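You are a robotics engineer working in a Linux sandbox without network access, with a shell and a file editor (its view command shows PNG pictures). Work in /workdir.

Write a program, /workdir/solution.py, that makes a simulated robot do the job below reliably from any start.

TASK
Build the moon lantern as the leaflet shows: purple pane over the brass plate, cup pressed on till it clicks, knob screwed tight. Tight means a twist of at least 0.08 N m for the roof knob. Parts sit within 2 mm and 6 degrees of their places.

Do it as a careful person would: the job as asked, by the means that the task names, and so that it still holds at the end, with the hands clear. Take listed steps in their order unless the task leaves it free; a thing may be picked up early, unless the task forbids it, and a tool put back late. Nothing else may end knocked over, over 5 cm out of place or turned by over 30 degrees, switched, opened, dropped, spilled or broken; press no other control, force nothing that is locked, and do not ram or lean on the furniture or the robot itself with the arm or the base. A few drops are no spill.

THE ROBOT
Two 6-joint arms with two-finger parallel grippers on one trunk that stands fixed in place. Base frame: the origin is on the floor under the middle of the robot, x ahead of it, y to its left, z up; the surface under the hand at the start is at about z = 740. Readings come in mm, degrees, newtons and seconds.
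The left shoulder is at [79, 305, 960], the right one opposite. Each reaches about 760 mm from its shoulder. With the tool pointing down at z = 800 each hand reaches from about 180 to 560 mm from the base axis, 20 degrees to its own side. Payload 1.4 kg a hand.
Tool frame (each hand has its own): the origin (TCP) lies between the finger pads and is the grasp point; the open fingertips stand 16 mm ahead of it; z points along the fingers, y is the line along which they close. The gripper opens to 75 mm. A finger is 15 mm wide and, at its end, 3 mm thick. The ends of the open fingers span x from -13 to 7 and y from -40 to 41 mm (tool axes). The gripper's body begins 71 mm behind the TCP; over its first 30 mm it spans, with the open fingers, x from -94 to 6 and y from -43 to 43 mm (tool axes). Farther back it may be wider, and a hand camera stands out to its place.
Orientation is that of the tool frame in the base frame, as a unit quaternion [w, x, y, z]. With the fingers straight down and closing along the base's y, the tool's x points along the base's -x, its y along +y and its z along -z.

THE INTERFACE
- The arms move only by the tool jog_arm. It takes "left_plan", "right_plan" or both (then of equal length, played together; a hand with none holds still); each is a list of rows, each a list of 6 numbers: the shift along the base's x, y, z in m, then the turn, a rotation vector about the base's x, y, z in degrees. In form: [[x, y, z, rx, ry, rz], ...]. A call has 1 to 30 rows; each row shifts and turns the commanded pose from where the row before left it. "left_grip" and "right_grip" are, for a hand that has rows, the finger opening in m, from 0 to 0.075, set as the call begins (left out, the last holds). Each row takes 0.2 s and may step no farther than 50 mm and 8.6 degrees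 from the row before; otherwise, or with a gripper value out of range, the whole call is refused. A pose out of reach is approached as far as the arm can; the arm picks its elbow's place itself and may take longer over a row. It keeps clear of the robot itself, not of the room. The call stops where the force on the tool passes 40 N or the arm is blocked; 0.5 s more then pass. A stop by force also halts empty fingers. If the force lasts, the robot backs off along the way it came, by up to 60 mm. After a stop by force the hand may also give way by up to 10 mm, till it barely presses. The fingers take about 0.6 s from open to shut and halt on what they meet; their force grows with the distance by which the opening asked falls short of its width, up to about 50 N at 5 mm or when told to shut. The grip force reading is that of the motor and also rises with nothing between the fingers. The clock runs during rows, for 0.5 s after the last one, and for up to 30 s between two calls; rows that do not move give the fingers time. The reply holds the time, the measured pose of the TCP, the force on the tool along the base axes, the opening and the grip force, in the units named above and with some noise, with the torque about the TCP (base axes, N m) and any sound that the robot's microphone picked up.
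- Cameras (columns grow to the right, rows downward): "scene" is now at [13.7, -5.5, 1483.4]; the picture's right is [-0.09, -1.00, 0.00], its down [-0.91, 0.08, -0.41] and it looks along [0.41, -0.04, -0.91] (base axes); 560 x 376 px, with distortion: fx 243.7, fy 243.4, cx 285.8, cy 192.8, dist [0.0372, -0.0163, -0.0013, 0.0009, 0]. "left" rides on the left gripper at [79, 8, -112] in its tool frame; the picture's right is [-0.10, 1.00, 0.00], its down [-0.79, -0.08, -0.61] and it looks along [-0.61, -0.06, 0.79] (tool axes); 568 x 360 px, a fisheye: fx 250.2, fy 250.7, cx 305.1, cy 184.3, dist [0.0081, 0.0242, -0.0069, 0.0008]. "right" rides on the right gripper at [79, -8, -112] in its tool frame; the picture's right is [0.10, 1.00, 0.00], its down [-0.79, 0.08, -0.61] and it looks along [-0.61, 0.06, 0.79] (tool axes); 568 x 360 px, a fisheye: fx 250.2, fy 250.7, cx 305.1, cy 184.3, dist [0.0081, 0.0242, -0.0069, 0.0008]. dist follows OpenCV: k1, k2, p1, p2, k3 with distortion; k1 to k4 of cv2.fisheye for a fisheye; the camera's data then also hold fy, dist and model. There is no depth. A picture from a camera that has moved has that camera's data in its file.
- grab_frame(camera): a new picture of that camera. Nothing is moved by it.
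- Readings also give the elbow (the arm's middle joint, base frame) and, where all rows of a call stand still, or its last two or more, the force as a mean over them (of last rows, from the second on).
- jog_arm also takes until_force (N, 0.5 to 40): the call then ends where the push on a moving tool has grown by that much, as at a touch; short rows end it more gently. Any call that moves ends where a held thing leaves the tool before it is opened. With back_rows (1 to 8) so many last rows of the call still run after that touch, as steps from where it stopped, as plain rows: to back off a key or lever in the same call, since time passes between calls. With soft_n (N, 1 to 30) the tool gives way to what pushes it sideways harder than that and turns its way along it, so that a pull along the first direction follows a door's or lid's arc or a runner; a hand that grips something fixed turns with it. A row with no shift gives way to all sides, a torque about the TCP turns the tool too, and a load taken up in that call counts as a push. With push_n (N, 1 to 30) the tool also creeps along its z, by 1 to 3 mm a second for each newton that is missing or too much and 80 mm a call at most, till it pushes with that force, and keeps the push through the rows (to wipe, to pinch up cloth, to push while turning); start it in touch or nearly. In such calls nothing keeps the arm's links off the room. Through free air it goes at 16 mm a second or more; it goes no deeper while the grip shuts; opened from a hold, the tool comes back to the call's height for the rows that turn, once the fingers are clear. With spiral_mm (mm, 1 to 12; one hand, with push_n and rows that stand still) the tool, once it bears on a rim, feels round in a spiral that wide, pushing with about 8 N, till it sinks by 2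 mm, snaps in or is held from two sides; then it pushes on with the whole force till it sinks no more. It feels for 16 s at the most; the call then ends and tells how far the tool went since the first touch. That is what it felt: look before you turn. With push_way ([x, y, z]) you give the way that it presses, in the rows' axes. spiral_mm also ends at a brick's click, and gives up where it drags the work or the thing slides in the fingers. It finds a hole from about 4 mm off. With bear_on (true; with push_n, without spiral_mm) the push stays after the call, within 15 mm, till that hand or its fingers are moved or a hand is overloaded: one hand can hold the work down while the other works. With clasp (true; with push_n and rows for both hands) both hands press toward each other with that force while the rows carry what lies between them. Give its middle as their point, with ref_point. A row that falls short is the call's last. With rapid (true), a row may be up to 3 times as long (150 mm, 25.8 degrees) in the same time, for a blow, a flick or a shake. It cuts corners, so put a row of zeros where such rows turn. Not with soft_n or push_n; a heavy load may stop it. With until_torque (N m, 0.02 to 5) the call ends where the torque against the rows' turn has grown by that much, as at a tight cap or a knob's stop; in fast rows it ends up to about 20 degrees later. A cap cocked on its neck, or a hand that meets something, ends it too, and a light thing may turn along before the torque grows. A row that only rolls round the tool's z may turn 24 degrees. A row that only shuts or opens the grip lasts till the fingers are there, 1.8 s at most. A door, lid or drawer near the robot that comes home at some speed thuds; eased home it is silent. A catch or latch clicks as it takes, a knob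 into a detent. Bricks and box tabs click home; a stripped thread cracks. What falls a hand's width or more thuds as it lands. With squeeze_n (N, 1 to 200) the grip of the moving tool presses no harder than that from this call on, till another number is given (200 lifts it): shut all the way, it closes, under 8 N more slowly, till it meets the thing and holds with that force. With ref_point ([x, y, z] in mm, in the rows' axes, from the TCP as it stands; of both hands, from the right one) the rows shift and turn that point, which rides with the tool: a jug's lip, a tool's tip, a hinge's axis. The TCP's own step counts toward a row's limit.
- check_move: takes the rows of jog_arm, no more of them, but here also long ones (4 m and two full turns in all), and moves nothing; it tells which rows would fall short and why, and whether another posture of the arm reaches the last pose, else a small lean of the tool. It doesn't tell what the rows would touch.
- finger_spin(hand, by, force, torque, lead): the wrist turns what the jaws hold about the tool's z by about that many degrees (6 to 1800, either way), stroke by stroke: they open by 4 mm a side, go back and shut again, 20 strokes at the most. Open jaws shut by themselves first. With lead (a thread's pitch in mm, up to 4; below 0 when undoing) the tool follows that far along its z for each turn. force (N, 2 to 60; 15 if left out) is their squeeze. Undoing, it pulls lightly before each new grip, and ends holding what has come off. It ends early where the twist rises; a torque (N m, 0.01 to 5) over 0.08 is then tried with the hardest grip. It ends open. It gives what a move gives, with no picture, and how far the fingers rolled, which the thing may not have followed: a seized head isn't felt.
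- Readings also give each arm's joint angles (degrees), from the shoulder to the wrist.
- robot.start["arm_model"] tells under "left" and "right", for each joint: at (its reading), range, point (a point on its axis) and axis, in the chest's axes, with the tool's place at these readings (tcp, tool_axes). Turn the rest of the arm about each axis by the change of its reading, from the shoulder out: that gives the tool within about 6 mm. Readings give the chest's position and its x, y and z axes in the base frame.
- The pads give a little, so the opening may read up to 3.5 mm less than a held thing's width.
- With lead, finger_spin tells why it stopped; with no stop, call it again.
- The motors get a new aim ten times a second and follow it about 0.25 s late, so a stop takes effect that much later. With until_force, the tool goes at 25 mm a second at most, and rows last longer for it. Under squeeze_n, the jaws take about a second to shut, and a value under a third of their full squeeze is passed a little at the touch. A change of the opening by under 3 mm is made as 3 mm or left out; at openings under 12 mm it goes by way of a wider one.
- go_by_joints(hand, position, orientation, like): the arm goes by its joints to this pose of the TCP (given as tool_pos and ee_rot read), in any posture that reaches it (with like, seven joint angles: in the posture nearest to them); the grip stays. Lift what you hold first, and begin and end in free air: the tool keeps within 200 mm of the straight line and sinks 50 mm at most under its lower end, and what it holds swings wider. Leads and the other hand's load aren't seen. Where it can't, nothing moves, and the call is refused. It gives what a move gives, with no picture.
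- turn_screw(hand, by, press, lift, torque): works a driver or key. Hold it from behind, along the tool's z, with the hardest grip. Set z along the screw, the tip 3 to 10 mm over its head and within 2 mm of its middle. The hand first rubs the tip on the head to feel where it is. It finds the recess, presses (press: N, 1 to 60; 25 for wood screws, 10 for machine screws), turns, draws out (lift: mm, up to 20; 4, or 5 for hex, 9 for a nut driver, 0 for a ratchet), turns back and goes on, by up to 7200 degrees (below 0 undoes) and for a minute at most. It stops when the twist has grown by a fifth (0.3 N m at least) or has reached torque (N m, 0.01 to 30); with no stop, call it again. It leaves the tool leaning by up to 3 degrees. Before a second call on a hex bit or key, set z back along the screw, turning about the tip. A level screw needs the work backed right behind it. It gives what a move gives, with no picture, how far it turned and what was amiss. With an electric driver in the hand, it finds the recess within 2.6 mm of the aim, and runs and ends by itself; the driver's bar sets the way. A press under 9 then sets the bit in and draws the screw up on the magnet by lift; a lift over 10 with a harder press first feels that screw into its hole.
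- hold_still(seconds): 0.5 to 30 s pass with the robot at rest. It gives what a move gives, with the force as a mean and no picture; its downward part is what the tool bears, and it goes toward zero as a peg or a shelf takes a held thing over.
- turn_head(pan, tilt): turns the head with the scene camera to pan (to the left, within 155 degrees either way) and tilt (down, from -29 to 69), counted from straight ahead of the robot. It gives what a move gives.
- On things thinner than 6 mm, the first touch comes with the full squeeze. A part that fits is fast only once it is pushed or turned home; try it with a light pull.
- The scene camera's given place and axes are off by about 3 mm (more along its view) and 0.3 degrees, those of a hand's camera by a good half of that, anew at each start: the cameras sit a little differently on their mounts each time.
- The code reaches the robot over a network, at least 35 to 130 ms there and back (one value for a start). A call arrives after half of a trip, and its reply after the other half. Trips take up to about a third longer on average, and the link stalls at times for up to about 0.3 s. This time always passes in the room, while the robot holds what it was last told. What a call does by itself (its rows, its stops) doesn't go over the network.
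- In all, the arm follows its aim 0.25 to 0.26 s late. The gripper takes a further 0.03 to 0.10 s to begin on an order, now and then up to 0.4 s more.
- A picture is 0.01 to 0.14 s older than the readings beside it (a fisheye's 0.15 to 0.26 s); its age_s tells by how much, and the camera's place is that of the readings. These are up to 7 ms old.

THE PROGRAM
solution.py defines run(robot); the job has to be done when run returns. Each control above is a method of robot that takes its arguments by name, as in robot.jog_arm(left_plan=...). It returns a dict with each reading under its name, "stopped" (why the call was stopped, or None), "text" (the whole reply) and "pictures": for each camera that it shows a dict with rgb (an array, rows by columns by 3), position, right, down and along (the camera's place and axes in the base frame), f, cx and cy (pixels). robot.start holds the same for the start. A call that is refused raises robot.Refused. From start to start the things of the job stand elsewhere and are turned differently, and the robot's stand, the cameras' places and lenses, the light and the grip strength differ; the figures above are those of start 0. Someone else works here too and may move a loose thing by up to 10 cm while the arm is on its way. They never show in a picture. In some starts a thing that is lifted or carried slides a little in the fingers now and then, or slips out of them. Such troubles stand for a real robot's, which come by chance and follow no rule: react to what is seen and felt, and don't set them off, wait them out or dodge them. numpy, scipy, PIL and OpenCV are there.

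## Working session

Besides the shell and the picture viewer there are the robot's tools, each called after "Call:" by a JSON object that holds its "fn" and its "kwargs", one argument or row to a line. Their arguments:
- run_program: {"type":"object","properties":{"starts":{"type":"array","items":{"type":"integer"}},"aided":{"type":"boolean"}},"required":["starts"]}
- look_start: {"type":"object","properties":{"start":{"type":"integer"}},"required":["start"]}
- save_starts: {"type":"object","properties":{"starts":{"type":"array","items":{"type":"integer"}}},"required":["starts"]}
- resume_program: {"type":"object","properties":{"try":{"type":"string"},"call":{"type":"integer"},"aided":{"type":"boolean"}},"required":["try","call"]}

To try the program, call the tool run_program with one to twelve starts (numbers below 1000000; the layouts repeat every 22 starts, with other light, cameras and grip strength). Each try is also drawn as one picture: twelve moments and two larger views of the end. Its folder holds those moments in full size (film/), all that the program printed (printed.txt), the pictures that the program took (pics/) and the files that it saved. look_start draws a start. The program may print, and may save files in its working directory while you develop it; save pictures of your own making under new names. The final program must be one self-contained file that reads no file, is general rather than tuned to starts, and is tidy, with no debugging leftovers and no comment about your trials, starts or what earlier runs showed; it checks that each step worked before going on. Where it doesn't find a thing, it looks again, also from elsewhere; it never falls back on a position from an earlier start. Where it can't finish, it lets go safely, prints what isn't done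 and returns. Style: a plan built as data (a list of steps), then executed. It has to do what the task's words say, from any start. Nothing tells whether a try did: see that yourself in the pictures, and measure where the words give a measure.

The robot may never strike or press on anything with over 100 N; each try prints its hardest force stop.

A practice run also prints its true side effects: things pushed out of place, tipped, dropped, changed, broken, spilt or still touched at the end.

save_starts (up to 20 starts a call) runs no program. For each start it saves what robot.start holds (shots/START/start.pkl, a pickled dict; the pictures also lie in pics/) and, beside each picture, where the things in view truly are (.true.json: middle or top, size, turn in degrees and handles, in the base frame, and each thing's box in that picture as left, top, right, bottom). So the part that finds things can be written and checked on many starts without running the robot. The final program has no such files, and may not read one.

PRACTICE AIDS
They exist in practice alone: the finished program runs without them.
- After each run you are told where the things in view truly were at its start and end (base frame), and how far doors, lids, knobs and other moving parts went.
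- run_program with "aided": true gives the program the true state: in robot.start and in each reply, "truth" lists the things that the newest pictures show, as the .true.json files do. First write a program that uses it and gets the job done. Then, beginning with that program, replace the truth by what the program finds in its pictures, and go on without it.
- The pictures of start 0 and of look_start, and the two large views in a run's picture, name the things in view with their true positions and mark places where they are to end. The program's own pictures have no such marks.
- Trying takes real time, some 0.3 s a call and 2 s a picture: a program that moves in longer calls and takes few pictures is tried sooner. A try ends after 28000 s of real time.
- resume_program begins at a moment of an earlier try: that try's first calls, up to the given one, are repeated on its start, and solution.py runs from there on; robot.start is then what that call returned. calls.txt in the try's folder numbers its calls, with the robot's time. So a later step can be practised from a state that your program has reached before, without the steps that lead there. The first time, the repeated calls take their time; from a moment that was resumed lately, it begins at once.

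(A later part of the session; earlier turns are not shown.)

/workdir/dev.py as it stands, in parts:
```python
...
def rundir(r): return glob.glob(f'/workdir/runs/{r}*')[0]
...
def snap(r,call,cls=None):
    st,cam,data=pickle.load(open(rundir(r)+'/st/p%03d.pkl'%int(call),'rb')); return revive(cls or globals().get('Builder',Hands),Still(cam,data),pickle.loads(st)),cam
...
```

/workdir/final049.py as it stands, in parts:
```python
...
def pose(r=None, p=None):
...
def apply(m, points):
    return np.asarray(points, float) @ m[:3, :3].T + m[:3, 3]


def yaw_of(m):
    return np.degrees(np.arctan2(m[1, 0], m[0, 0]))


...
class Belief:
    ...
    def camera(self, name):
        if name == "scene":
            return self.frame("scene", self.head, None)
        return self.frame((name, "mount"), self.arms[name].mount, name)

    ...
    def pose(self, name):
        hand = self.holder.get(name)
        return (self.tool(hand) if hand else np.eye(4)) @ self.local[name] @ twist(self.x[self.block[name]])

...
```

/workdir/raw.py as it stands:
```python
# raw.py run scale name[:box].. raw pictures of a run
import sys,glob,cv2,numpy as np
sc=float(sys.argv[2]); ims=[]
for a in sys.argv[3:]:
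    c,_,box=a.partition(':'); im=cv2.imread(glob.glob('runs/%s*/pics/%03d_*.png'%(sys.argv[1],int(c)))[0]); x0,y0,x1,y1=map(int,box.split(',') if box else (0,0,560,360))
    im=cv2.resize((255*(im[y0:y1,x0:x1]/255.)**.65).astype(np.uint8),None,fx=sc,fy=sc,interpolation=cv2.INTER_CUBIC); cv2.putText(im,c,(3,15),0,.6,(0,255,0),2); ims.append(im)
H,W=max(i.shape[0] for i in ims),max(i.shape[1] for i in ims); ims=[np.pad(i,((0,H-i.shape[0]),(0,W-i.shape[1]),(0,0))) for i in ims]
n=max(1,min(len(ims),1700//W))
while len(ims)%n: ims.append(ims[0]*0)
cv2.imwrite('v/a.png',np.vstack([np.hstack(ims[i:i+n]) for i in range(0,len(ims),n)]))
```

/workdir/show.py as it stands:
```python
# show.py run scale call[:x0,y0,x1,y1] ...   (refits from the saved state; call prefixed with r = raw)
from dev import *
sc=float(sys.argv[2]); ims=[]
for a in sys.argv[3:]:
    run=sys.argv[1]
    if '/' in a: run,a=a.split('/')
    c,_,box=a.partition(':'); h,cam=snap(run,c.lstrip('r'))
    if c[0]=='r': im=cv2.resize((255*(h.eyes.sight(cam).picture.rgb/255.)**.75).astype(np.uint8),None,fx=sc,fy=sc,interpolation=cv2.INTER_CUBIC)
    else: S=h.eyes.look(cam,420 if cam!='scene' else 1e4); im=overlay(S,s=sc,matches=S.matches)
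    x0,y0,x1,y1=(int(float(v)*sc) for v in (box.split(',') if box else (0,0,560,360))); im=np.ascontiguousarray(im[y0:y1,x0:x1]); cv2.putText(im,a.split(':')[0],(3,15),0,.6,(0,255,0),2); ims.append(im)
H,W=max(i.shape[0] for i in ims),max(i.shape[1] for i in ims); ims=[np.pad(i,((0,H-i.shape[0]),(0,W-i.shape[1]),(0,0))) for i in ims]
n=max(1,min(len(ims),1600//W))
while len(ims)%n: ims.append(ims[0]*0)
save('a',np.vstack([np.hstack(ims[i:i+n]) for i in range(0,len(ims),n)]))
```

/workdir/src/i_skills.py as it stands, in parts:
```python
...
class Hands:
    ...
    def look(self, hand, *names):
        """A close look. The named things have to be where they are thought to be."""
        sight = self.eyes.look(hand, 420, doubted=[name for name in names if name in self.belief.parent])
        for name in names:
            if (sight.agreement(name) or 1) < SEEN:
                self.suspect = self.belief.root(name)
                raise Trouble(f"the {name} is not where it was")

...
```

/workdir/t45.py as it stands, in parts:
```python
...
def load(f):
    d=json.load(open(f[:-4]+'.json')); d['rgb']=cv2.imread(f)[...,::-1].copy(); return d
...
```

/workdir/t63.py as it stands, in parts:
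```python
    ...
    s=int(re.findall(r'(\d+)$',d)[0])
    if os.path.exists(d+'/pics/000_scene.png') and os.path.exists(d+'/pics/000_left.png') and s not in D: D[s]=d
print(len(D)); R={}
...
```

```bash
cd /workdir; ls runs/049_start170/pics | grep png | awk -F_ '$1>=150' | sed 's/_right.png/R/;s/_left.png/L/;s/_scene.png/S/' | tr '\n' ' '; ls runs/049_start170/ runs/049_start170/film; cat src/g_plan.py
```

```text
150L 153L 159L 169L 171L 173L 175L 179L 182L 185L 188L 191L 200L 202L 204L 207L 218L 220L 222L 224L 229L 237L 239L 244R 246R 248R 252R 255R 258R 260R 264R 272R 281R 289R 292R 300R 309R 311R 319R 328R 330R 339R 341R 349R 358R 367R 369R 378R 381R 389R 392R 402S 404S 406S 408S 410S 412L 414L 417R 420L 423R 427L 429L 432R 435L 438R 442S 444S 446S 448S 450L 452L 455R 458L 461R 464L 467L 470R 473L 476R 480S 482S 484S 486S 488L 490L 493R 496L 499R 502L 504L 508R 511L 514R 518S 520S 522S 524S 526L 528L 531R 534L 537R 540L 542L 546R 549L 552R 556S 558S 560S 562S 564L 566L 569R 572L 575R 578L 580L 583R 587L 590R 594S 596S 598S 600S 602L 604L 607R 610L 613R 616L 618L 621R 624L 628R 632S 634S 636S 638S 640L 642L 645R 648L 651R 654L 656L 659R 662L 666R 670S 672S 674S 676S 678L 680L 683R 686L 689R 692L 694L 697R 700L 704R 707R 709R 714R 716R 725R runs/049_start170/:
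calls.txt
film
film.png
pics
printed.txt
solution.py

runs/049_start170/film:
00_0s.png
01_111s.png
02_295s.png
03_709s.png
04_867s.png
05_973s.png
06_1127s.png
07_1231s.png
08_1267s.png
09_1361s.png
10_1453s.png
11_1608s.png


# ---------------------------------------------------------------- room to move

FINGER_SKIN = [(side, shape.skin(8)) for side, shape in FINGERS]
PALM_SKIN, CAMERA_SKIN = PALM.skin(16), CAMERA.skin(16)
SKINS = {name: shape_of(name).skin(25 if name in FIXTURES else 10) for name in NAMES}
KNUCKLES = np.array([[-94, 0, -63], [100, 0, -100], [95, 0, -135]])  # the corners of a hand that a lean brings lowest
BULGES = np.array([[90, 0, -125, 1], [-20, 0, -190, 1], [-70, 0, -190, 1]])  # the camera and the wrist
FAR = 30.0
WRIST_MOTOR = 56.0  # how far its middle stands out along the axis of the side tilt
LIFTS = np.radians([[0, -a, b, a - b - c, 0, 0] for a, b, c in
                    ((7, 0, 3), (14, 3, 5), (22, 8, 6), (32, 16, 6), (44, 28, 4), (20, 22, -10), (30, 5, 20))])
RISES = np.array([shift(z=60), shift(z=130), shift(40, 0, 170)])


class Room:
    """The room that an arm has among the things, with its fingers at some width and perhaps with a load."""

    def __init__(self, belief, hand, width, load=None, skip=(), extra=(), other=True):
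        self.belief, self.hand, self.chain = belief, hand, belief.arms[hand].chain
        self.bodies = [(np.eye(4), STAND), *belief.bodies(skip), *extra]
        if other:
            self.bodies += belief.arm_bodies(HANDS[hand == "left"])
        self.backs = [inv(place) for place, _ in self.bodies]
        parts = [(skin + [0, side * width / 2, 0], 0) for side, skin in FINGER_SKIN]
        parts += [(PALM_SKIN, 4), (apply(belief.arms[hand].mount, CAMERA_SKIN), 4)] + ([(load, 0)] if load is not None else [])
        self.skin = np.vstack([points for points, _ in parts])
        self.margin = np.concatenate([np.full(len(points), margin) for points, margin in parts] + [np.full(13, 50)])

    def clearance(self, postures):
        joints, axes, tools = self.belief.links(self.hand, postures)
        links = [joints[:, k] + share * (joints[:, k + 1] - joints[:, k])
                 for k, count in ((2, 9), (3, 3)) for share in np.linspace(0, 1, count)]
        links.append(joints[:, 4] - WRIST_MOTOR * axes[:, 4])
        points = np.concatenate([self.skin @ tools[:, :3, :3].swapaxes(1, 2) + tools[:, None, :3, 3], np.stack(links, 1)], 1)
        least = np.minimum((points[..., 2] - self.margin).min(1) - TABLE, FAR)
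        low, high = points.min(1) - FAR - 20, points.max(1) + FAR + 20
        for (place, shape), back in zip(self.bodies, self.backs):
            corners = apply(place, np.vstack(shape.corners))
            near = np.flatnonzero(((corners.min(0) < high) & (corners.max(0) > low)).all(1))
            if len(near):
                local = apply(back, points[near])
                rows, columns = np.nonzero((np.abs(local - shape.middle) - (shape.box[1] - shape.middle)).max(2) < FAR + self.margin)
                np.minimum.at(least, near[rows], shape.distance(local[rows, columns]) - self.margin[columns])
        return least

    def lifts(self, posture):
        """Ways up from a posture: none, by the shoulder, or straight up."""
        straight, room = self.chain.solve(RISES @ self.chain.tool(posture))
        return [[]] + [[via] for via in (*(posture + LIFTS), *straight[room > 3]) if self.chain.room(via) > 2]

    def path(self, start, goal, want=22.0):
        """A short way by straight joint moves that keeps clear of everything, and by how much it misses that."""
        ends = self.clearance(np.array([start, goal]))
        tips = self.chain.tool(np.array([start, goal]))[:, :3, 3]
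        known = {}

        def shortfall(a, b):
            key = a.tobytes() + b.tobytes()
            if key not in known:
                postures = np.linspace(a, b, 2 + int(np.abs(b - a) @ [18, 18, 14, 9, 7, 5]))
                gone = norm(self.chain.tool(postures)[:, None, :3, 3] - tips, axis=2)
                need = np.minimum(want, (ends - 2 + 0.15 * gone).min(1))
                known[key] = max(0, (need - self.clearance(postures)).max())
            return known[key]

        ways = [[start, *a, *b, goal] for a in self.lifts(start) for b in self.lifts(goal)]
        ways.sort(key=lambda way: norm(np.diff(way, axis=0) * [2, 2, 1.5, 1, 0.5, 0.3], axis=1).sum())
        best = (np.inf, None)
        for way in ways:
            miss = 0
            for a, b in sorted(zip(way, way[1:]), key=lambda leg: norm(leg[1] - leg[0])):
                miss = max(miss, shortfall(a, b))
                if miss >= best[0]:
                    break
            best = min(best, (miss, way[1:]), key=lambda option: option[0])
            if best[0] == 0:
                break
        return best[1], best[0]


# ---------------------------------------------------------------- grasps

ROUND, SQUARE, LEANS = range(0, 360, 15), range(0, 360, 90), (-12, 0, 10, 20, 30, 40, 45, 50)
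SIDEWAYS = [side * lean for side in (1, -1) for lean in (45, 53, 60, 75, 90, 105, 120, 135)]
STAND_OFF = 8.0
LOOSE = 6.0  # a grasp that costs this much or more only serves to move a thing about


def grasps(points, turns, leans=LEANS, back=0.0):
    """Tool poses in a thing's frame, each with its cost, from points with theirs."""
    return [(point @ turn(z=a) @ turn(y=180 - lean) @ shift(z=-back), cost + ((lean - 12) / 25) ** 2 * (not back))
            for point, cost in points for a in turns for lean in leans]


def heights(*levels, step):
    return [(shift(z=z), abs(z - levels[0]) / step) for z in levels]


def knob_grasps():
    """Square grasps; then, to move it about, slanting ones, and shallow ones for when it lies against something."""
    slants = [(shift(z=15) @ turn(y=90 - tilt) @ turn(x=a), LOOSE + abs(a) / 40)
              for tilt in (90, ON_ITS_CONE) for a in (-80, -50, -25, 25, 50, 80)]
    shallow = [(grasp @ shift(x=4), cost + 5) for grasp, cost in grasps(slants, (0, 180), (75, 90, 105, -75, -90, -105), 10)]
    return grasps(heights(13, step=1), range(0, 360, 30), [0] + SIDEWAYS, 7) + grasps(slants, (0, 180), SIDEWAYS, 7) + shallow


def backing(skin, grasp):
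    """How far a tool has to draw back for its fingertips to be clear of the points of a thing."""
    points = apply(inv(grasp), skin)
    return float(26 - points[(points[:, 0] > -30) & (points[:, 0] < 16), 2].min())


class Grip:
    """How a thing is held: its width there, the fingers' room at each side, how far it is lifted out."""

    def __init__(self, skin, width, gap, lift, options):
        self.width, self.gap, self.lift = width, gap, lift
        self.poses, self.costs = map(np.array, zip(*options))
        self.firm = (self.costs < LOOSE) & (self.poses[:, 2, 2] < 0.1)
        self.approaches = np.array([grasp @ shift(z=-backing(skin, grasp) - STAND_OFF) for grasp in self.poses])


GRIPS = {
    "cup": Grip(SKINS["cup"], 44, 14, 15, grasps(heights(19, 22, step=10), ROUND)),
    "base": Grip(SKINS["cup"] + DECK * UP, 44, 14, 15, grasps(heights(DECK + 19, DECK + 22, step=10), ROUND)),
    "candle": Grip(SKINS["candle"], 36.5, 14, 15, grasps(heights(36, 44, step=10), ROUND)),
    "post": Grip(SKINS[POSTS[0]], 20, 9, 26, grasps(heights(58, 72, 88, step=30), SQUARE)),
    "pane": Grip(SKINS[PANES[0]], 4, 11, 30, grasps(heights(82, 76, 88, step=20), (0, 180))),
    "crown": Grip(SKINS["crown"], 30, 11, 15, grasps([(quarter @ shift(y=-45) @ point, cost) for quarter in QUARTERS
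                                                      for point, cost in heights(18, 20, step=6)], (0, 180))),
    "roof": Grip(SKINS["roof"], 27.7, 12, 15, grasps(heights(52, 55, step=10), SQUARE)),
    "knob": Grip(SKINS["knob"], 28, 12, 15, knob_grasps()),
}
HANDLES = {kind(name): Grip(SKINS[name], GRIPS[kind(name)].width, GRIPS[kind(name)].gap, 0, grasps(heights(50, 65, step=30), turns))
           for name, turns in ((POSTS[0], SQUARE), (PANES[0], (0, 180)))}


def raised(poses, height):
    return poses + pose(np.zeros((3, 3)), height * UP) * [[1], [1], [1], [0]]


def skin_of(belief, name):
    """Points all over a thing and its contents, in its own frame."""
    return np.vstack([apply(inv(belief.pose(name)) @ belief.pose(n), SKINS[n]) for n in belief.family(name)])


def strain(belief, hand, *tools):
    """A cost for postures near the arm's limits, infinite beyond them."""
    total = 0
    for tool in tools:
        q, room = belief.solve(hand, tool)
        reach = np.hypot(tool[..., 0, 3] + 30, np.minimum(np.abs(tool[..., 1, 3]), 60))
        over_stand = ((tool[..., ::2, :] @ BULGES.T).swapaxes(-1, -2) - STAND.box[1, ::2]).max(-1).min(-1)
        able = (room > 2) & (reach > 225) & (over_stand > 30)
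        total = np.maximum(total, np.where(able, 6 / np.maximum(room, 2) + (q[..., 4] / 0.8) ** 2, np.inf))
    return total


def squeeze_cost(room, tools):
    """A cost for how little room a hand has in these poses and on its way out of them."""
    least = np.minimum(*[room.clearance(room.belief.solve(room.hand, tools @ shift(z=-back))[0]) for back in (0, 30)])
    return np.where(least > 1.5, 3 / np.maximum(least, 1.5), np.inf)


def reach_costs(belief, grip, hand, places, rise, able=True):
    """For each place of a thing and each grasp: what it costs to hold it there, to raise it and to draw back."""
    if len(places) > 100:
        return np.vstack([reach_costs(belief, grip, hand, places[k:k + 100], rise, able) for k in range(0, len(places), 100)])
    axes = np.einsum("pi,gij->pgj", places[:, 2, :3], grip.poses[:, :3, :3])
    lowest = places[:, None, 2, 3] + places[:, 2, :3] @ grip.poses[:, :3, 3].T + (axes @ KNUCKLES.T).min(2)
    rows, columns = np.nonzero((np.abs(axes[..., 1]) < 0.2) & (axes[..., 2] < 0.1) & (lowest > TABLE + 6) & able)
    tools, costs = places[rows] @ grip.poses[columns], np.full(axes.shape[:2], np.inf)
    costs[rows, columns] = strain(belief, hand, tools, raised(tools, rise), places[rows] @ grip.approaches[columns])
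    return costs + (axes[..., 1] / 0.15) ** 2 + 2 * (1 + axes[..., 2]) ** 2


def pick_costs(belief, name, hand, grip=None, **scene):
    """The cost of each grasp of a thing where it is. A loaded hand has only the grasp that it has."""
    grip, place = grip or GRIPS[kind(name)], belief.pose(name)
    if name in belief.holder or hand in belief.holder.values():
        unlike = norm((grip.poses - inv(place) @ belief.tool(hand)) * [60, 60, 60, 1], axis=(1, 2))
        return np.where((unlike == unlike.min()) & (belief.holder.get(name) == hand), grip.costs, np.inf)
    costs = grip.costs + reach_costs(belief, grip, hand, place[None], grip.lift)[0]
    able = np.flatnonzero(np.isfinite(costs))
    if len(able):
        costs[able] += squeeze_cost(Room(belief, hand, grip.width + 2 * grip.gap, other=False, **scene), place @ grip.poses[able])
    return costs


def seat_costs(belief, name, hand, goals, able=True):
    """For each of a part's places in the lantern and each grasp: what it costs to set it in."""
    grip = GRIPS[kind(name)]
    return reach_costs(belief, grip, hand, goals, FITS[kind(name)].entry + 20, able & grip.firm)


Transfer = namedtuple("Transfer", "cost hand grasp goal", defaults=(np.inf, None, None, None))


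def best_transfer(belief, name, goals, onward=None, extra=()):
    """The cheapest way to take a thing to one of the goals.

    The goals are its places in the lantern, or, where their onward costs are given, places on the table."""
    grip, options, best = GRIPS[kind(name)], [], Transfer()
    for hand in HANDS:
        costs = pick_costs(belief, name, hand)
        if onward is None:
            total = costs + seat_costs(belief, name, hand, goals, np.isfinite(costs))
        else:
            total = costs + reach_costs(belief, grip, hand, goals, 20, np.isfinite(costs)) + onward[:, None]
        for flat in np.argsort(total, axis=None)[:200]:
            goal, grasp = np.unravel_index(flat, total.shape)
            options.append(Transfer(total[goal, grasp], hand, grip.poses[grasp], goal))
    for option in sorted(options, key=lambda option: option.cost):
        if option.cost + 0.6 >= best.cost:
            break
        goal = goals[option.goal]
        room = Room(belief, option.hand, grip.width + 12, skip=belief.family(name), extra=[(goal, shape_of(name)), *extra], other=False)
        cost = option.cost + squeeze_cost(room, goal @ option.grasp[None])[0]
        if cost < best.cost:
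            best = option._replace(cost=cost)
    return best


ARCS = np.array([[g for g, _ in grasps(heights(13, step=1), range(720, 0, -10), [lean], 7)] for lean in (0, 15, 30)])


def best_arc(belief, place):
    """The cheapest way to turn the knob: a transfer whose grasp is the run of grasps that one stroke goes through."""
    best = Transfer()
    for hand in HANDS:
        for lean, able in enumerate(strain(belief, hand, place @ ARCS, place @ ARCS @ shift(z=-20)) < 1.7):
            ends = np.flatnonzero(np.diff(np.r_[0, able, 0])).reshape(-1, 2)
            for first, last in ends[ends[:, 1] - ends[:, 0] > 4]:
                cost = 30 / min(last - first, 22) + 1.5 * lean
                if cost < best.cost:
                    best = Transfer(cost, hand, ARCS[lean, first:last][:22])
    return best


VIEWS = np.array([g for back in (80, 130) for g, _ in grasps(heights(0, step=1), ROUND, (0, 15, 30, 45), back)])


def viewpoints(belief, point, skip=()):
    """Hands and tool poses for a close and open view of a point: the best first, then ones well apart from it."""
    options, tools = [], shift(*point) @ VIEWS
    bodies = [(place, shape, 3) for place, shape in [(np.eye(4), STAND), *belief.bodies(skip)]]
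    for hand in HANDS:
        costs = strain(belief, hand, tools) + norm(VIEWS[:, :3, 3], axis=1) / 60 + 3 * (1 + VIEWS[:, 2, 2])
        able = np.flatnonzero(np.isfinite(costs))
        if len(able):
            clear = Room(belief, hand, 75, other=False).clearance(belief.solve(hand, tools[able])[0])
            options += [(costs[k] + 30 / c, hand, tools[k]) for k, c in zip(able, clear) if c > 20]
    eyes = []
    for _, hand, tool in sorted(options, key=lambda option: option[0]):
        eye = (tool @ belief.arms[hand].mount)[:3, 3]
        if all(norm(eye - other) > 90 for other in eyes) and not hidden(eye, point[None], bodies)[0]:
            eyes.append(eye)
            yield hand, tool


# ---------------------------------------------------------------- places on the table

def distance_map(bodies):
    """How far each cell of the grid is from the ground that the bodies cover."""
    free = np.ones(GRID[0].shape, np.uint8)
    for place, shape in bodies:
        cv2.fillConvexPoly(free, cv2.convexHull(cells_of(apply(place, np.vstack(shape.corners))).astype(np.int32)), 0)
    return CELL * cv2.distanceTransform(free, cv2.DIST_L2, 5).clip(0, 1000)


def least_under(distances, places, name):
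    """The least value of a map under a thing, for each of its places."""
    return value_at(distances, SKINS[name] @ places[:, :3, :3].swapaxes(1, 2) + places[:, None, :3, 3]).min(1)


def resting_places(belief, name, table, keep_out=(), count=50):
    """Poses in which a thing can be put down on free table, and a cost for how crowded each is."""
    radius = norm(np.vstack(shape_of(name).corners)[:, :2], axis=1).max() + 8 * (name == "knob")
    room = np.minimum(distance_map(belief.bodies(belief.family(name))), distance_map(keep_out) - 35) - radius
    spans = [np.hypot(GRID[0] - arm.chain.origin[0], GRID[1] - arm.chain.origin[1]) for arm in belief.arms.values()]
    crowding = np.where((room > 8) & (table > radius), 25 / np.clip(room, 8, 60), np.inf)
    merit = crowding + np.abs(np.minimum(*spans) - 370) / 100 + np.maximum(*spans) / 400 + np.maximum(270 - GRID[0], 0) / 20
    places, costs = [], []
    for _ in range(count):
        cell = np.unravel_index(merit.argmin(), merit.shape)
        if np.isfinite(merit[cell]):
            for rest, _, _ in RESTS[name]:
                spot, centred = shift(GRID[0][cell], GRID[1][cell], TABLE), shift(*-apply(rest, shape_of(name).middle)[:2]) @ rest
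                places += [spot @ turn(z=yaw) @ centred for yaw in range(0, 360, 30)]
                costs += [crowding[cell] + max(270 - GRID[0][cell], 0) / 30 + 3 * (tilt_of(rest) > 100)] * 12
            merit[around([axis[cell] for axis in GRID], 45)] = np.inf
    return np.reshape(places, (-1, 4, 4)), np.array(costs)


def onward_costs(belief, name, places, crowding, home):
    """What it costs to get a thing home from each place, at once or by way of another; home has each grasp's cost there."""
    grip = GRIPS[kind(name)]
    there = np.hstack([reach_costs(belief, grip, hand, places, 20) + grip.costs for hand in HANDS]) + crowding[:, None]
    direct = (there + np.hstack(home)).min(1)
    return crowding + np.minimum(direct, 4 + (there + (there + direct[:, None]).min(0)).min(1))


def places_of(name, base):
    """A part's places in a lantern whose base has this pose."""
    parent, offsets = SEATS[name]
    return (base if parent == "base" else places_of(parent, base)[0]) @ offsets


def free_seats(belief, name):
    """Which of a part's places no other part has taken."""
    parent, offsets = SEATS[name]
    taken = [belief.seat[n][0][:3, 3] for n in belief.children(parent) if kind(n) == kind(name) and n != name]
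    return np.array([all(norm(offset[:3, 3] - other) > 10 for other in taken) for offset in offsets])


def fitting_costs(belief, names, sites):
    """For each of some like parts, each pose of the base and each place in it: the cost of the best hand and grasp.

    A grasp that is not to be had where the part is counts as dear, as the part or its rack can be moved first."""
    step = 1 + len(SEATS[names[0]][1]) // 8
    grip, goals, costs = GRIPS[kind(names[0])], sites[:, None] @ places_of(names[0], np.eye(4))[::step], []
    for hand in HANDS:
        nearer = (belief.pose(names[0])[1, 3] > 0) == (hand == "left")
        detour = 4 if names[0] in RESTS else 10 if nearer else np.inf
        picks = np.array([np.minimum(pick_costs(belief, name, hand), grip.costs + detour) for name in names])
        seats = seat_costs(belief, names[0], hand, goals.reshape(-1, 4, 4), np.isfinite(picks).any(0))
        costs.append((picks[:, None] + seats).min(2).reshape(len(names), len(sites), -1))
    return np.where(free_seats(belief, names[0])[::step], np.minimum(*costs).clip(0, 100), 1000)


def building_costs(belief, names, sites):
    """What it costs to fit these parts, for each pose of the base."""
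    total, posts = np.zeros(len(sites)), [name for name in names if name in POSTS]
    for name in set(names) - set(posts):
        total += fitting_costs(belief, [name], sites)[0].min(1)
    if posts:
        total += [costs[linear_sum_assignment(costs)].sum() for costs in fitting_costs(belief, posts, sites).swapaxes(0, 1)]
    return total


def clearing_costs(belief, name, places, table):
    """What it costs to stand a thing in each place: fixtures and the table's rim forbid, loose parts have to go first."""
    rim = least_under(table, places, name)
    costs = np.where(rim > 0, 10 / rim.clip(4, 40), np.inf)
    for other in set(belief.local) - set(belief.parent) - {name}:
        gap = least_under(distance_map([(belief.pose(other), shape_of(other))]), places, name)
        fixed = other in FIXTURES or other == "base"
        costs += np.where(gap > 10, 40 / gap.clip(4, 80), np.inf) if fixed else np.interp(gap, [15, 60], [3, 0])
    return costs


def lantern_sites(belief, table, parts):
    """The better poses for the base, its present one first, with what each costs to clear and to build on."""
    here, yaws = belief.pose("base"), range(-45, 45, 15)
    spots = [shift(x, y, TABLE) for x in range(300, 480, 15) for y in range(-150, 151, 20)]
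    sites = np.array([here] + [spot @ turn(z=yaw_of(here) + yaw) for spot in spots for yaw in yaws])
    costs = clearing_costs(belief, "base", sites, table) + np.abs(sites[:, 1, 3]) / 100
    costs[0] = min(costs[0], 10) - 3
    costs += np.repeat([best_arc(belief, places_of("knob", spot)[0]).cost for spot in [here] + spots], [1] + [len(yaws)] * len(spots))
    chosen = np.r_[0, 1 + np.argsort(costs[1:])[:200]]
    return sites[chosen], costs[chosen] + building_costs(belief, parts, sites[chosen])


NUDGES = [(shift(size * np.cos(a), size * np.sin(a)), turn(z=yaw), size / 40 + abs(yaw) / 25) for yaw in (0, -12, 12, -23, 23)
          for size, a in [(0, 0)] + [(size, a) for size in (20, 38) for a in np.radians([90, 135, 180, 225, 270])]]


def best_nudge(belief, name, rack, home, table):
    """Where, not far from its home, a rack is best slid to for a thing to come within reach, and the gain."""
    saved, base = belief.copy(), belief.pose("base")[None]
    places = np.array([belief.pose(rack)] + [move @ home @ spin for move, spin, _ in NUDGES])
    costs = clearing_costs(belief, rack, places, table) + np.array([0] + [1 + cost for _, _, cost in NUDGES])
    costs[0] = min(costs[0], 10)
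    for k in np.flatnonzero(np.isfinite(costs)):
        belief.put(rack, places[k], np.zeros(6))
        if name in belief.children(rack):
            costs[k] += building_costs(belief, belief.children(rack), base)[0]
        else:
            costs[k] += 2 * min(20, *[pick_costs(belief, name, hand).min() for hand in HANDS])
    belief.restore(saved)
    return places[costs.argmin()], costs[0] - costs.min()


def best_handle(belief, rack, place):
    """The best way to slide a rack to a place by a part that stands in it; the transfer's goal is that part."""
    best = Transfer()
    for name in belief.children(rack):
        grip, seat = HANDLES[kind(name)], belief.seat[name][0]
        for hand in HANDS:
            costs = pick_costs(belief, name, hand, grip) + reach_costs(belief, grip, hand, (place @ seat)[None], 0)[0]
            if costs.min() + norm(seat[:2, 3]) / 40 < best.cost:
                best = Transfer(costs.min() + norm(seat[:2, 3]) / 40, hand, grip.poses[costs.argmin()], name)
    return best
```

```bash
cd /workdir && python raw.py 049_start170 0.75 248 252 255 258 264 281 300 319 339 358 378 392
```

```text
(no output)
```

View /workdir/v/a.png

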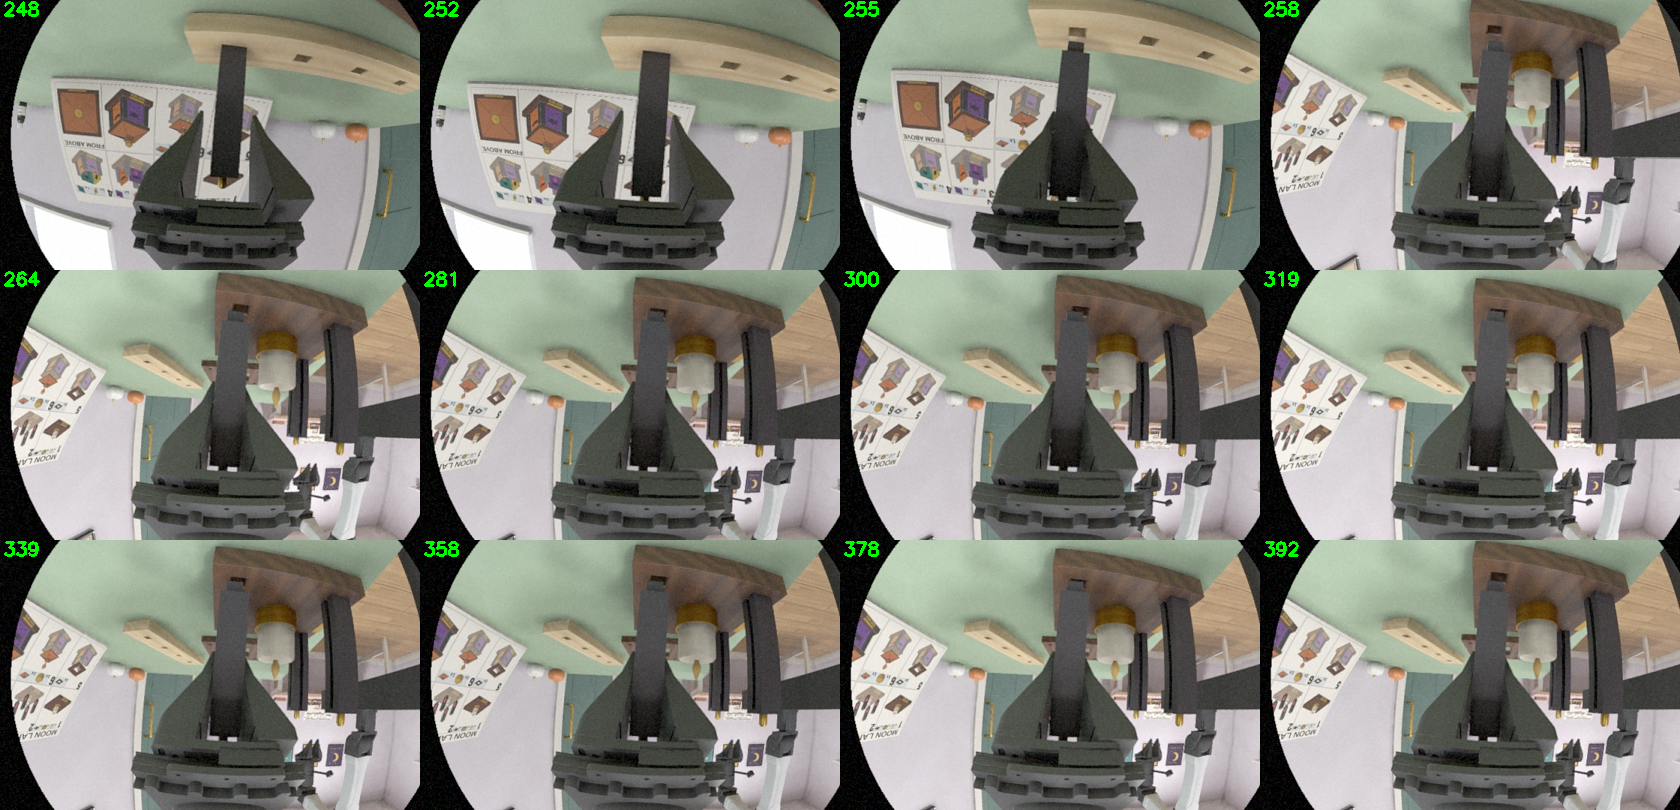

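```bash
cd /workdir && B=270,10,370,100; python raw.py 049_start170 2.8 255:$B 258:$B 260:$B 264:$B 272:$B 281:$B 289:$B 292:$B 300:$B 311:$B 319:$B 330:$B 341:$B 349:$B 358:$B 369:$B 381:$B 392:$B; cp v/a.png v/b.png; python - <<'E'
import cv2,numpy as np
a=cv2.imread('v/b.png'); f=[cv2.resize(cv2.imread(p),(560,376)) for p in ('runs/049_start170/film/04_867s.png','runs/049_start170/film/05_973s.png','runs/049_start170/pics/402_scene.png')]
cv2.imwrite('v/a.png',np.vstack([a,np.hstack(f)]))
E
awk '$1>=330 && $1<=405' runs/049_start170/calls.txt | awk '{printf "%s %s %s | ", $1,$2,substr($4,1,4)}'; cat runs/049_start170/pics/392_right.json
```

```text
330 717.4 jog_ | 331 717.6 grab | 332 721.8 jog_ | 333 725.7 jog_ | 334 725.8 grab | 335 728.3 jog_ | 336 730.6 jog_ | 337 732.3 jog_ | 338 733.9 jog_ | 339 735.6 jog_ | 340 738.6 jog_ | 341 742.1 jog_ | 342 742.3 grab | 343 746.6 jog_ | 344 746.7 grab | 345 749.2 jog_ | 346 751.5 jog_ | 347 753.3 jog_ | 348 754.9 jog_ | 349 756.6 jog_ | 350 759.9 jog_ | 351 762.1 jog_ | 352 767.4 jog_ | 353 768.6 turn | 354 768.7 grab | 355 770.9 turn | 356 771.0 grab | 357 773.1 turn | 358 773.3 grab | 359 777.7 turn | 360 777.9 grab | 361 783.0 turn | 362 783.1 grab | 363 790.2 jog_ | 364 790.4 grab | 365 795.3 jog_ | 366 795.5 grab | 367 799.8 jog_ | 368 803.2 jog_ | 369 803.6 grab | 370 807.2 jog_ | 371 810.0 jog_ | 372 810.1 grab | 373 813.9 jog_ | 374 817.7 jog_ | 375 817.8 grab | 376 821.9 jog_ | 377 828.3 jog_ | 378 828.4 grab | 379 832.2 jog_ | 380 832.3 grab | 381 837.5 jog_ | 382 841.3 jog_ | 383 841.4 grab | 384 845.1 jog_ | 385 849.2 jog_ | 386 849.4 grab | 387 855.6 jog_ | 388 859.3 jog_ | 389 859.5 grab | 390 862.3 jog_ | 391 865.2 jog_ | 392 866.7 turn | 393 866.9 grab | 394 868.7 turn | 395 868.8 grab | 396 873.1 turn | 397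 873.2 grab | 398 878.0 turn | 399 878.1 grab | 400 885.2 jog_ | 401 885.4 grab | 402 890.3 jog_ | 403 890.5 grab | 404 894.6 jog_ | 405 898.1 jog_ | {"position": [407.4, -204.5, 858.6], "right": [-0.9897, 0.1289, -0.0628], "down": [-0.0457, 0.1307, 0.9903], "along": [0.1359, 0.983, -0.1235], "f": 250.2, "cx": 305.1, "cy": 184.3, "fy": 250.7, "dist": [0.0081, 0.0242, -0.0069, 0.0008], "model": "fisheye", "age_s": 0.245}
```

View /workdir/v/a.png

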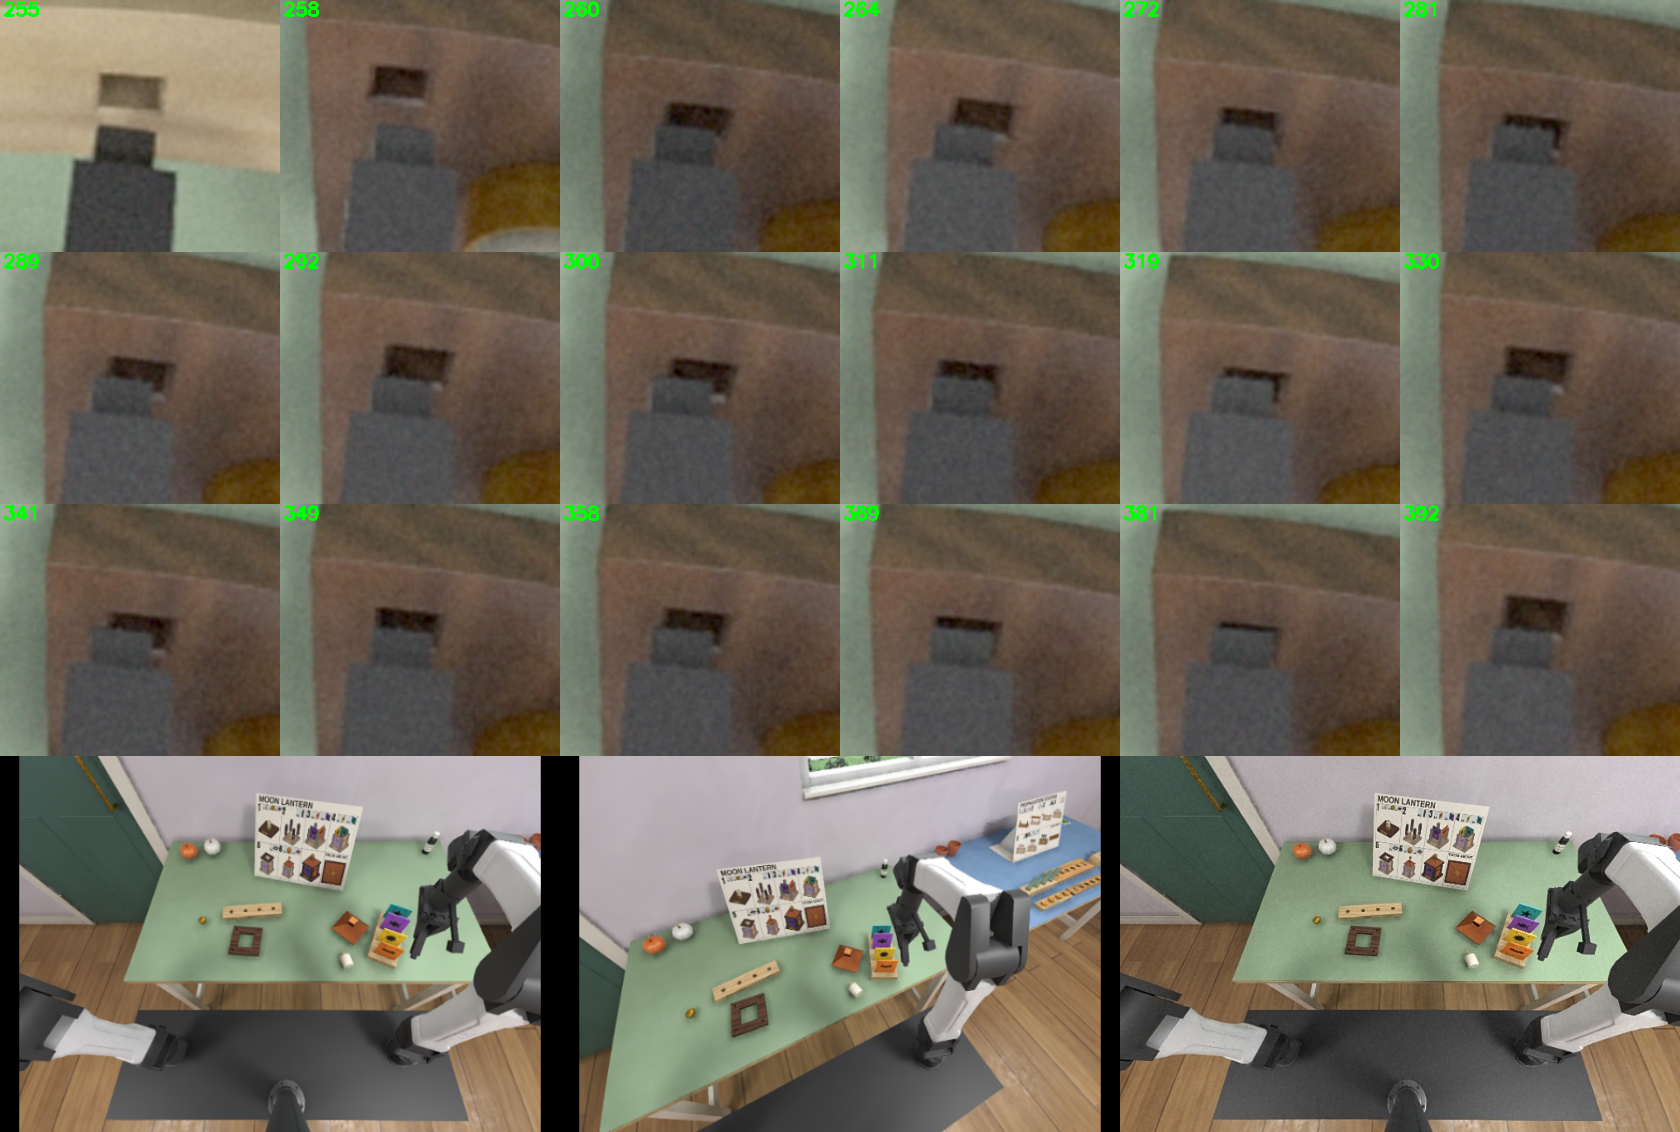

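```bash
cd /workdir; cat > t71.py <<'E'
from dev import *
run='048_start148'; L=pickle.load(open(rundir(run)+'/log.pkl','rb'))
for c in (223,228,236,347):
    h,cam=snap(run,c); b=h.belief; S=h.eyes.look(cam,420)
    print(c,'base',b.pose('base')[:3,3].round(1),round(yaw_of(b.pose('base')),1),'socket',(b.pose('base')@h.chosen_seat)[:3,3].round(1),'post mid',apply(b.pose('post 4'),np.array([0,0,49.])).round(1),'tip',apply(b.pose('post 4'),np.array([0,0,-12.])).round(1),'cam',b.camera(cam)[0][:3,3].round(1))
    print('   ',[(t['name'][-4:],t['centre'],t['yaw'],t['tilt'],t.get('foot_top_z')) for t in L[c-1][3]['truth'] if 'post'==t['name'][-4:] or 'base' in t['name']])
print(np.degrees(h.arms['right'].q).round(0))
for c in (228,229,230,231,233,347,348,349,350,351,352): print(c,[{k:v for k,v in t.items() if k in('centre','tilt','foot_top_z','size','top')} for t in L[c-1][3]['truth'] if t['name']=='grooved post' and t['tilt']>0], np.round(L[c-1][3]['right_joint angles'],1))
print([t for t in L[227][3]['truth'] if t['name']=='grooved post'][-1])
E
python t71.py; python show.py 048_start148 2.4 228:230,0,520,250 347:230,0,520,250
```

```text
223 base [387.3 -36.5 740. ] -100.4 socket [423.5 -88.9 762. ] post mid [424.1 -89.6 844.7] tip [422.6 -88.2 783.8] cam [ 406.8 -221.8  868.9]
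    [('base', [385.0, -34.0, 754.0], -100.0, 0, [740.0, 768.0]), ('post', [349.0, 19.0, 811.0], -100.0, 0, [750.0, 872.0]), ('post', [333.0, -70.0, 811.0], -10.0, 0, [750.0, 872.0]), ('post', [438.0, 3.0, 811.0], 169.0, 0, [750.0, 872.0]), ('post', [422.0, -90.0, 846.0], 79.0, 2, [785.0, 908.0])]
228 base [387.3 -36.6 740. ] -100.4 socket [423.5 -89.  762. ] post mid [426.  -87.7 828. ] tip [426.1 -87.5 767. ] cam [ 408.2 -218.3  856.3]
    [('base', [385.0, -34.0, 754.0], -100.0, 0, [740.0, 768.0]), ('post', [349.0, 19.0, 811.0], -100.0, 0, [750.0, 872.0]), ('post', [333.0, -70.0, 811.0], -10.0, 0, [750.0, 872.0]), ('post', [438.0, 3.0, 811.0], 169.0, 0, [750.0, 872.0]), ('post', [424.0, -87.0, 830.0], 79.0, 2, [768.0, 891.0])]
236 base [387.5 -36.8 740. ] -100.4 socket [423.7 -89.2 762. ] post mid [426.5 -89.3 828.5] tip [426.4 -88.9 767.5] cam [ 409.1 -219.7  856.8]
    [('base', [385.0, -34.0, 754.0], -100.0, 0, [740.0, 768.0]), ('post', [349.0, 19.0, 811.0], -100.0, 0, [750.0, 872.0]), ('post', [333.0, -70.0, 811.0], -10.0, 0, [750.0, 872.0]), ('post', [438.0, 3.0, 811.0], 169.0, 0, [750.0, 872.0]), ('post', [424.0, -88.0, 830.0], 79.0, 2, [769.0, 891.0])]
347 base [387.4 -37.  740. ] -100.4 socket [423.6 -89.4 762. ] post mid [426.5 -84.6 827.4] tip [426.5 -84.6 766.4] cam [ 409.4 -212.2  860.7]
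    [('base', [385.0, -34.0, 754.0], -100.0, 0, [740.0, 768.0]), ('post', [349.0, 19.0, 811.0], -100.0, 0, [750.0, 872.0]), ('post', [333.0, -70.0, 811.0], -10.0, 0, [750.0, 872.0]), ('post', [438.0, 3.0, 811.0], 169.0, 0, [750.0, 872.0]), ('post', [425.0, -81.0, 829.0], 79.0, 5, [767.0, 891.0])]
[ 21.  26. 113.  12. -38. -48.]Traceback (most recent call last):
  File "/workdir/t71.py", line 8, in <module>
    for c in (228,229,230,231,233,347,348,349,350,351,352): print(c,[{k:v for k,v in t.items() if k in('centre','tilt','foot_top_z','size','top')} for t in L[c-1][3]['truth'] if t['name']=='grooved post' and t['tilt']>0], np.round(L[c-1][3]['right_joint angles'],1))
                                                                                                                                                                                                                                       ~~~~~~~~~^^^^^^^^^^^^^^^^^^^^^^
KeyError: 'right_joint angles'
```

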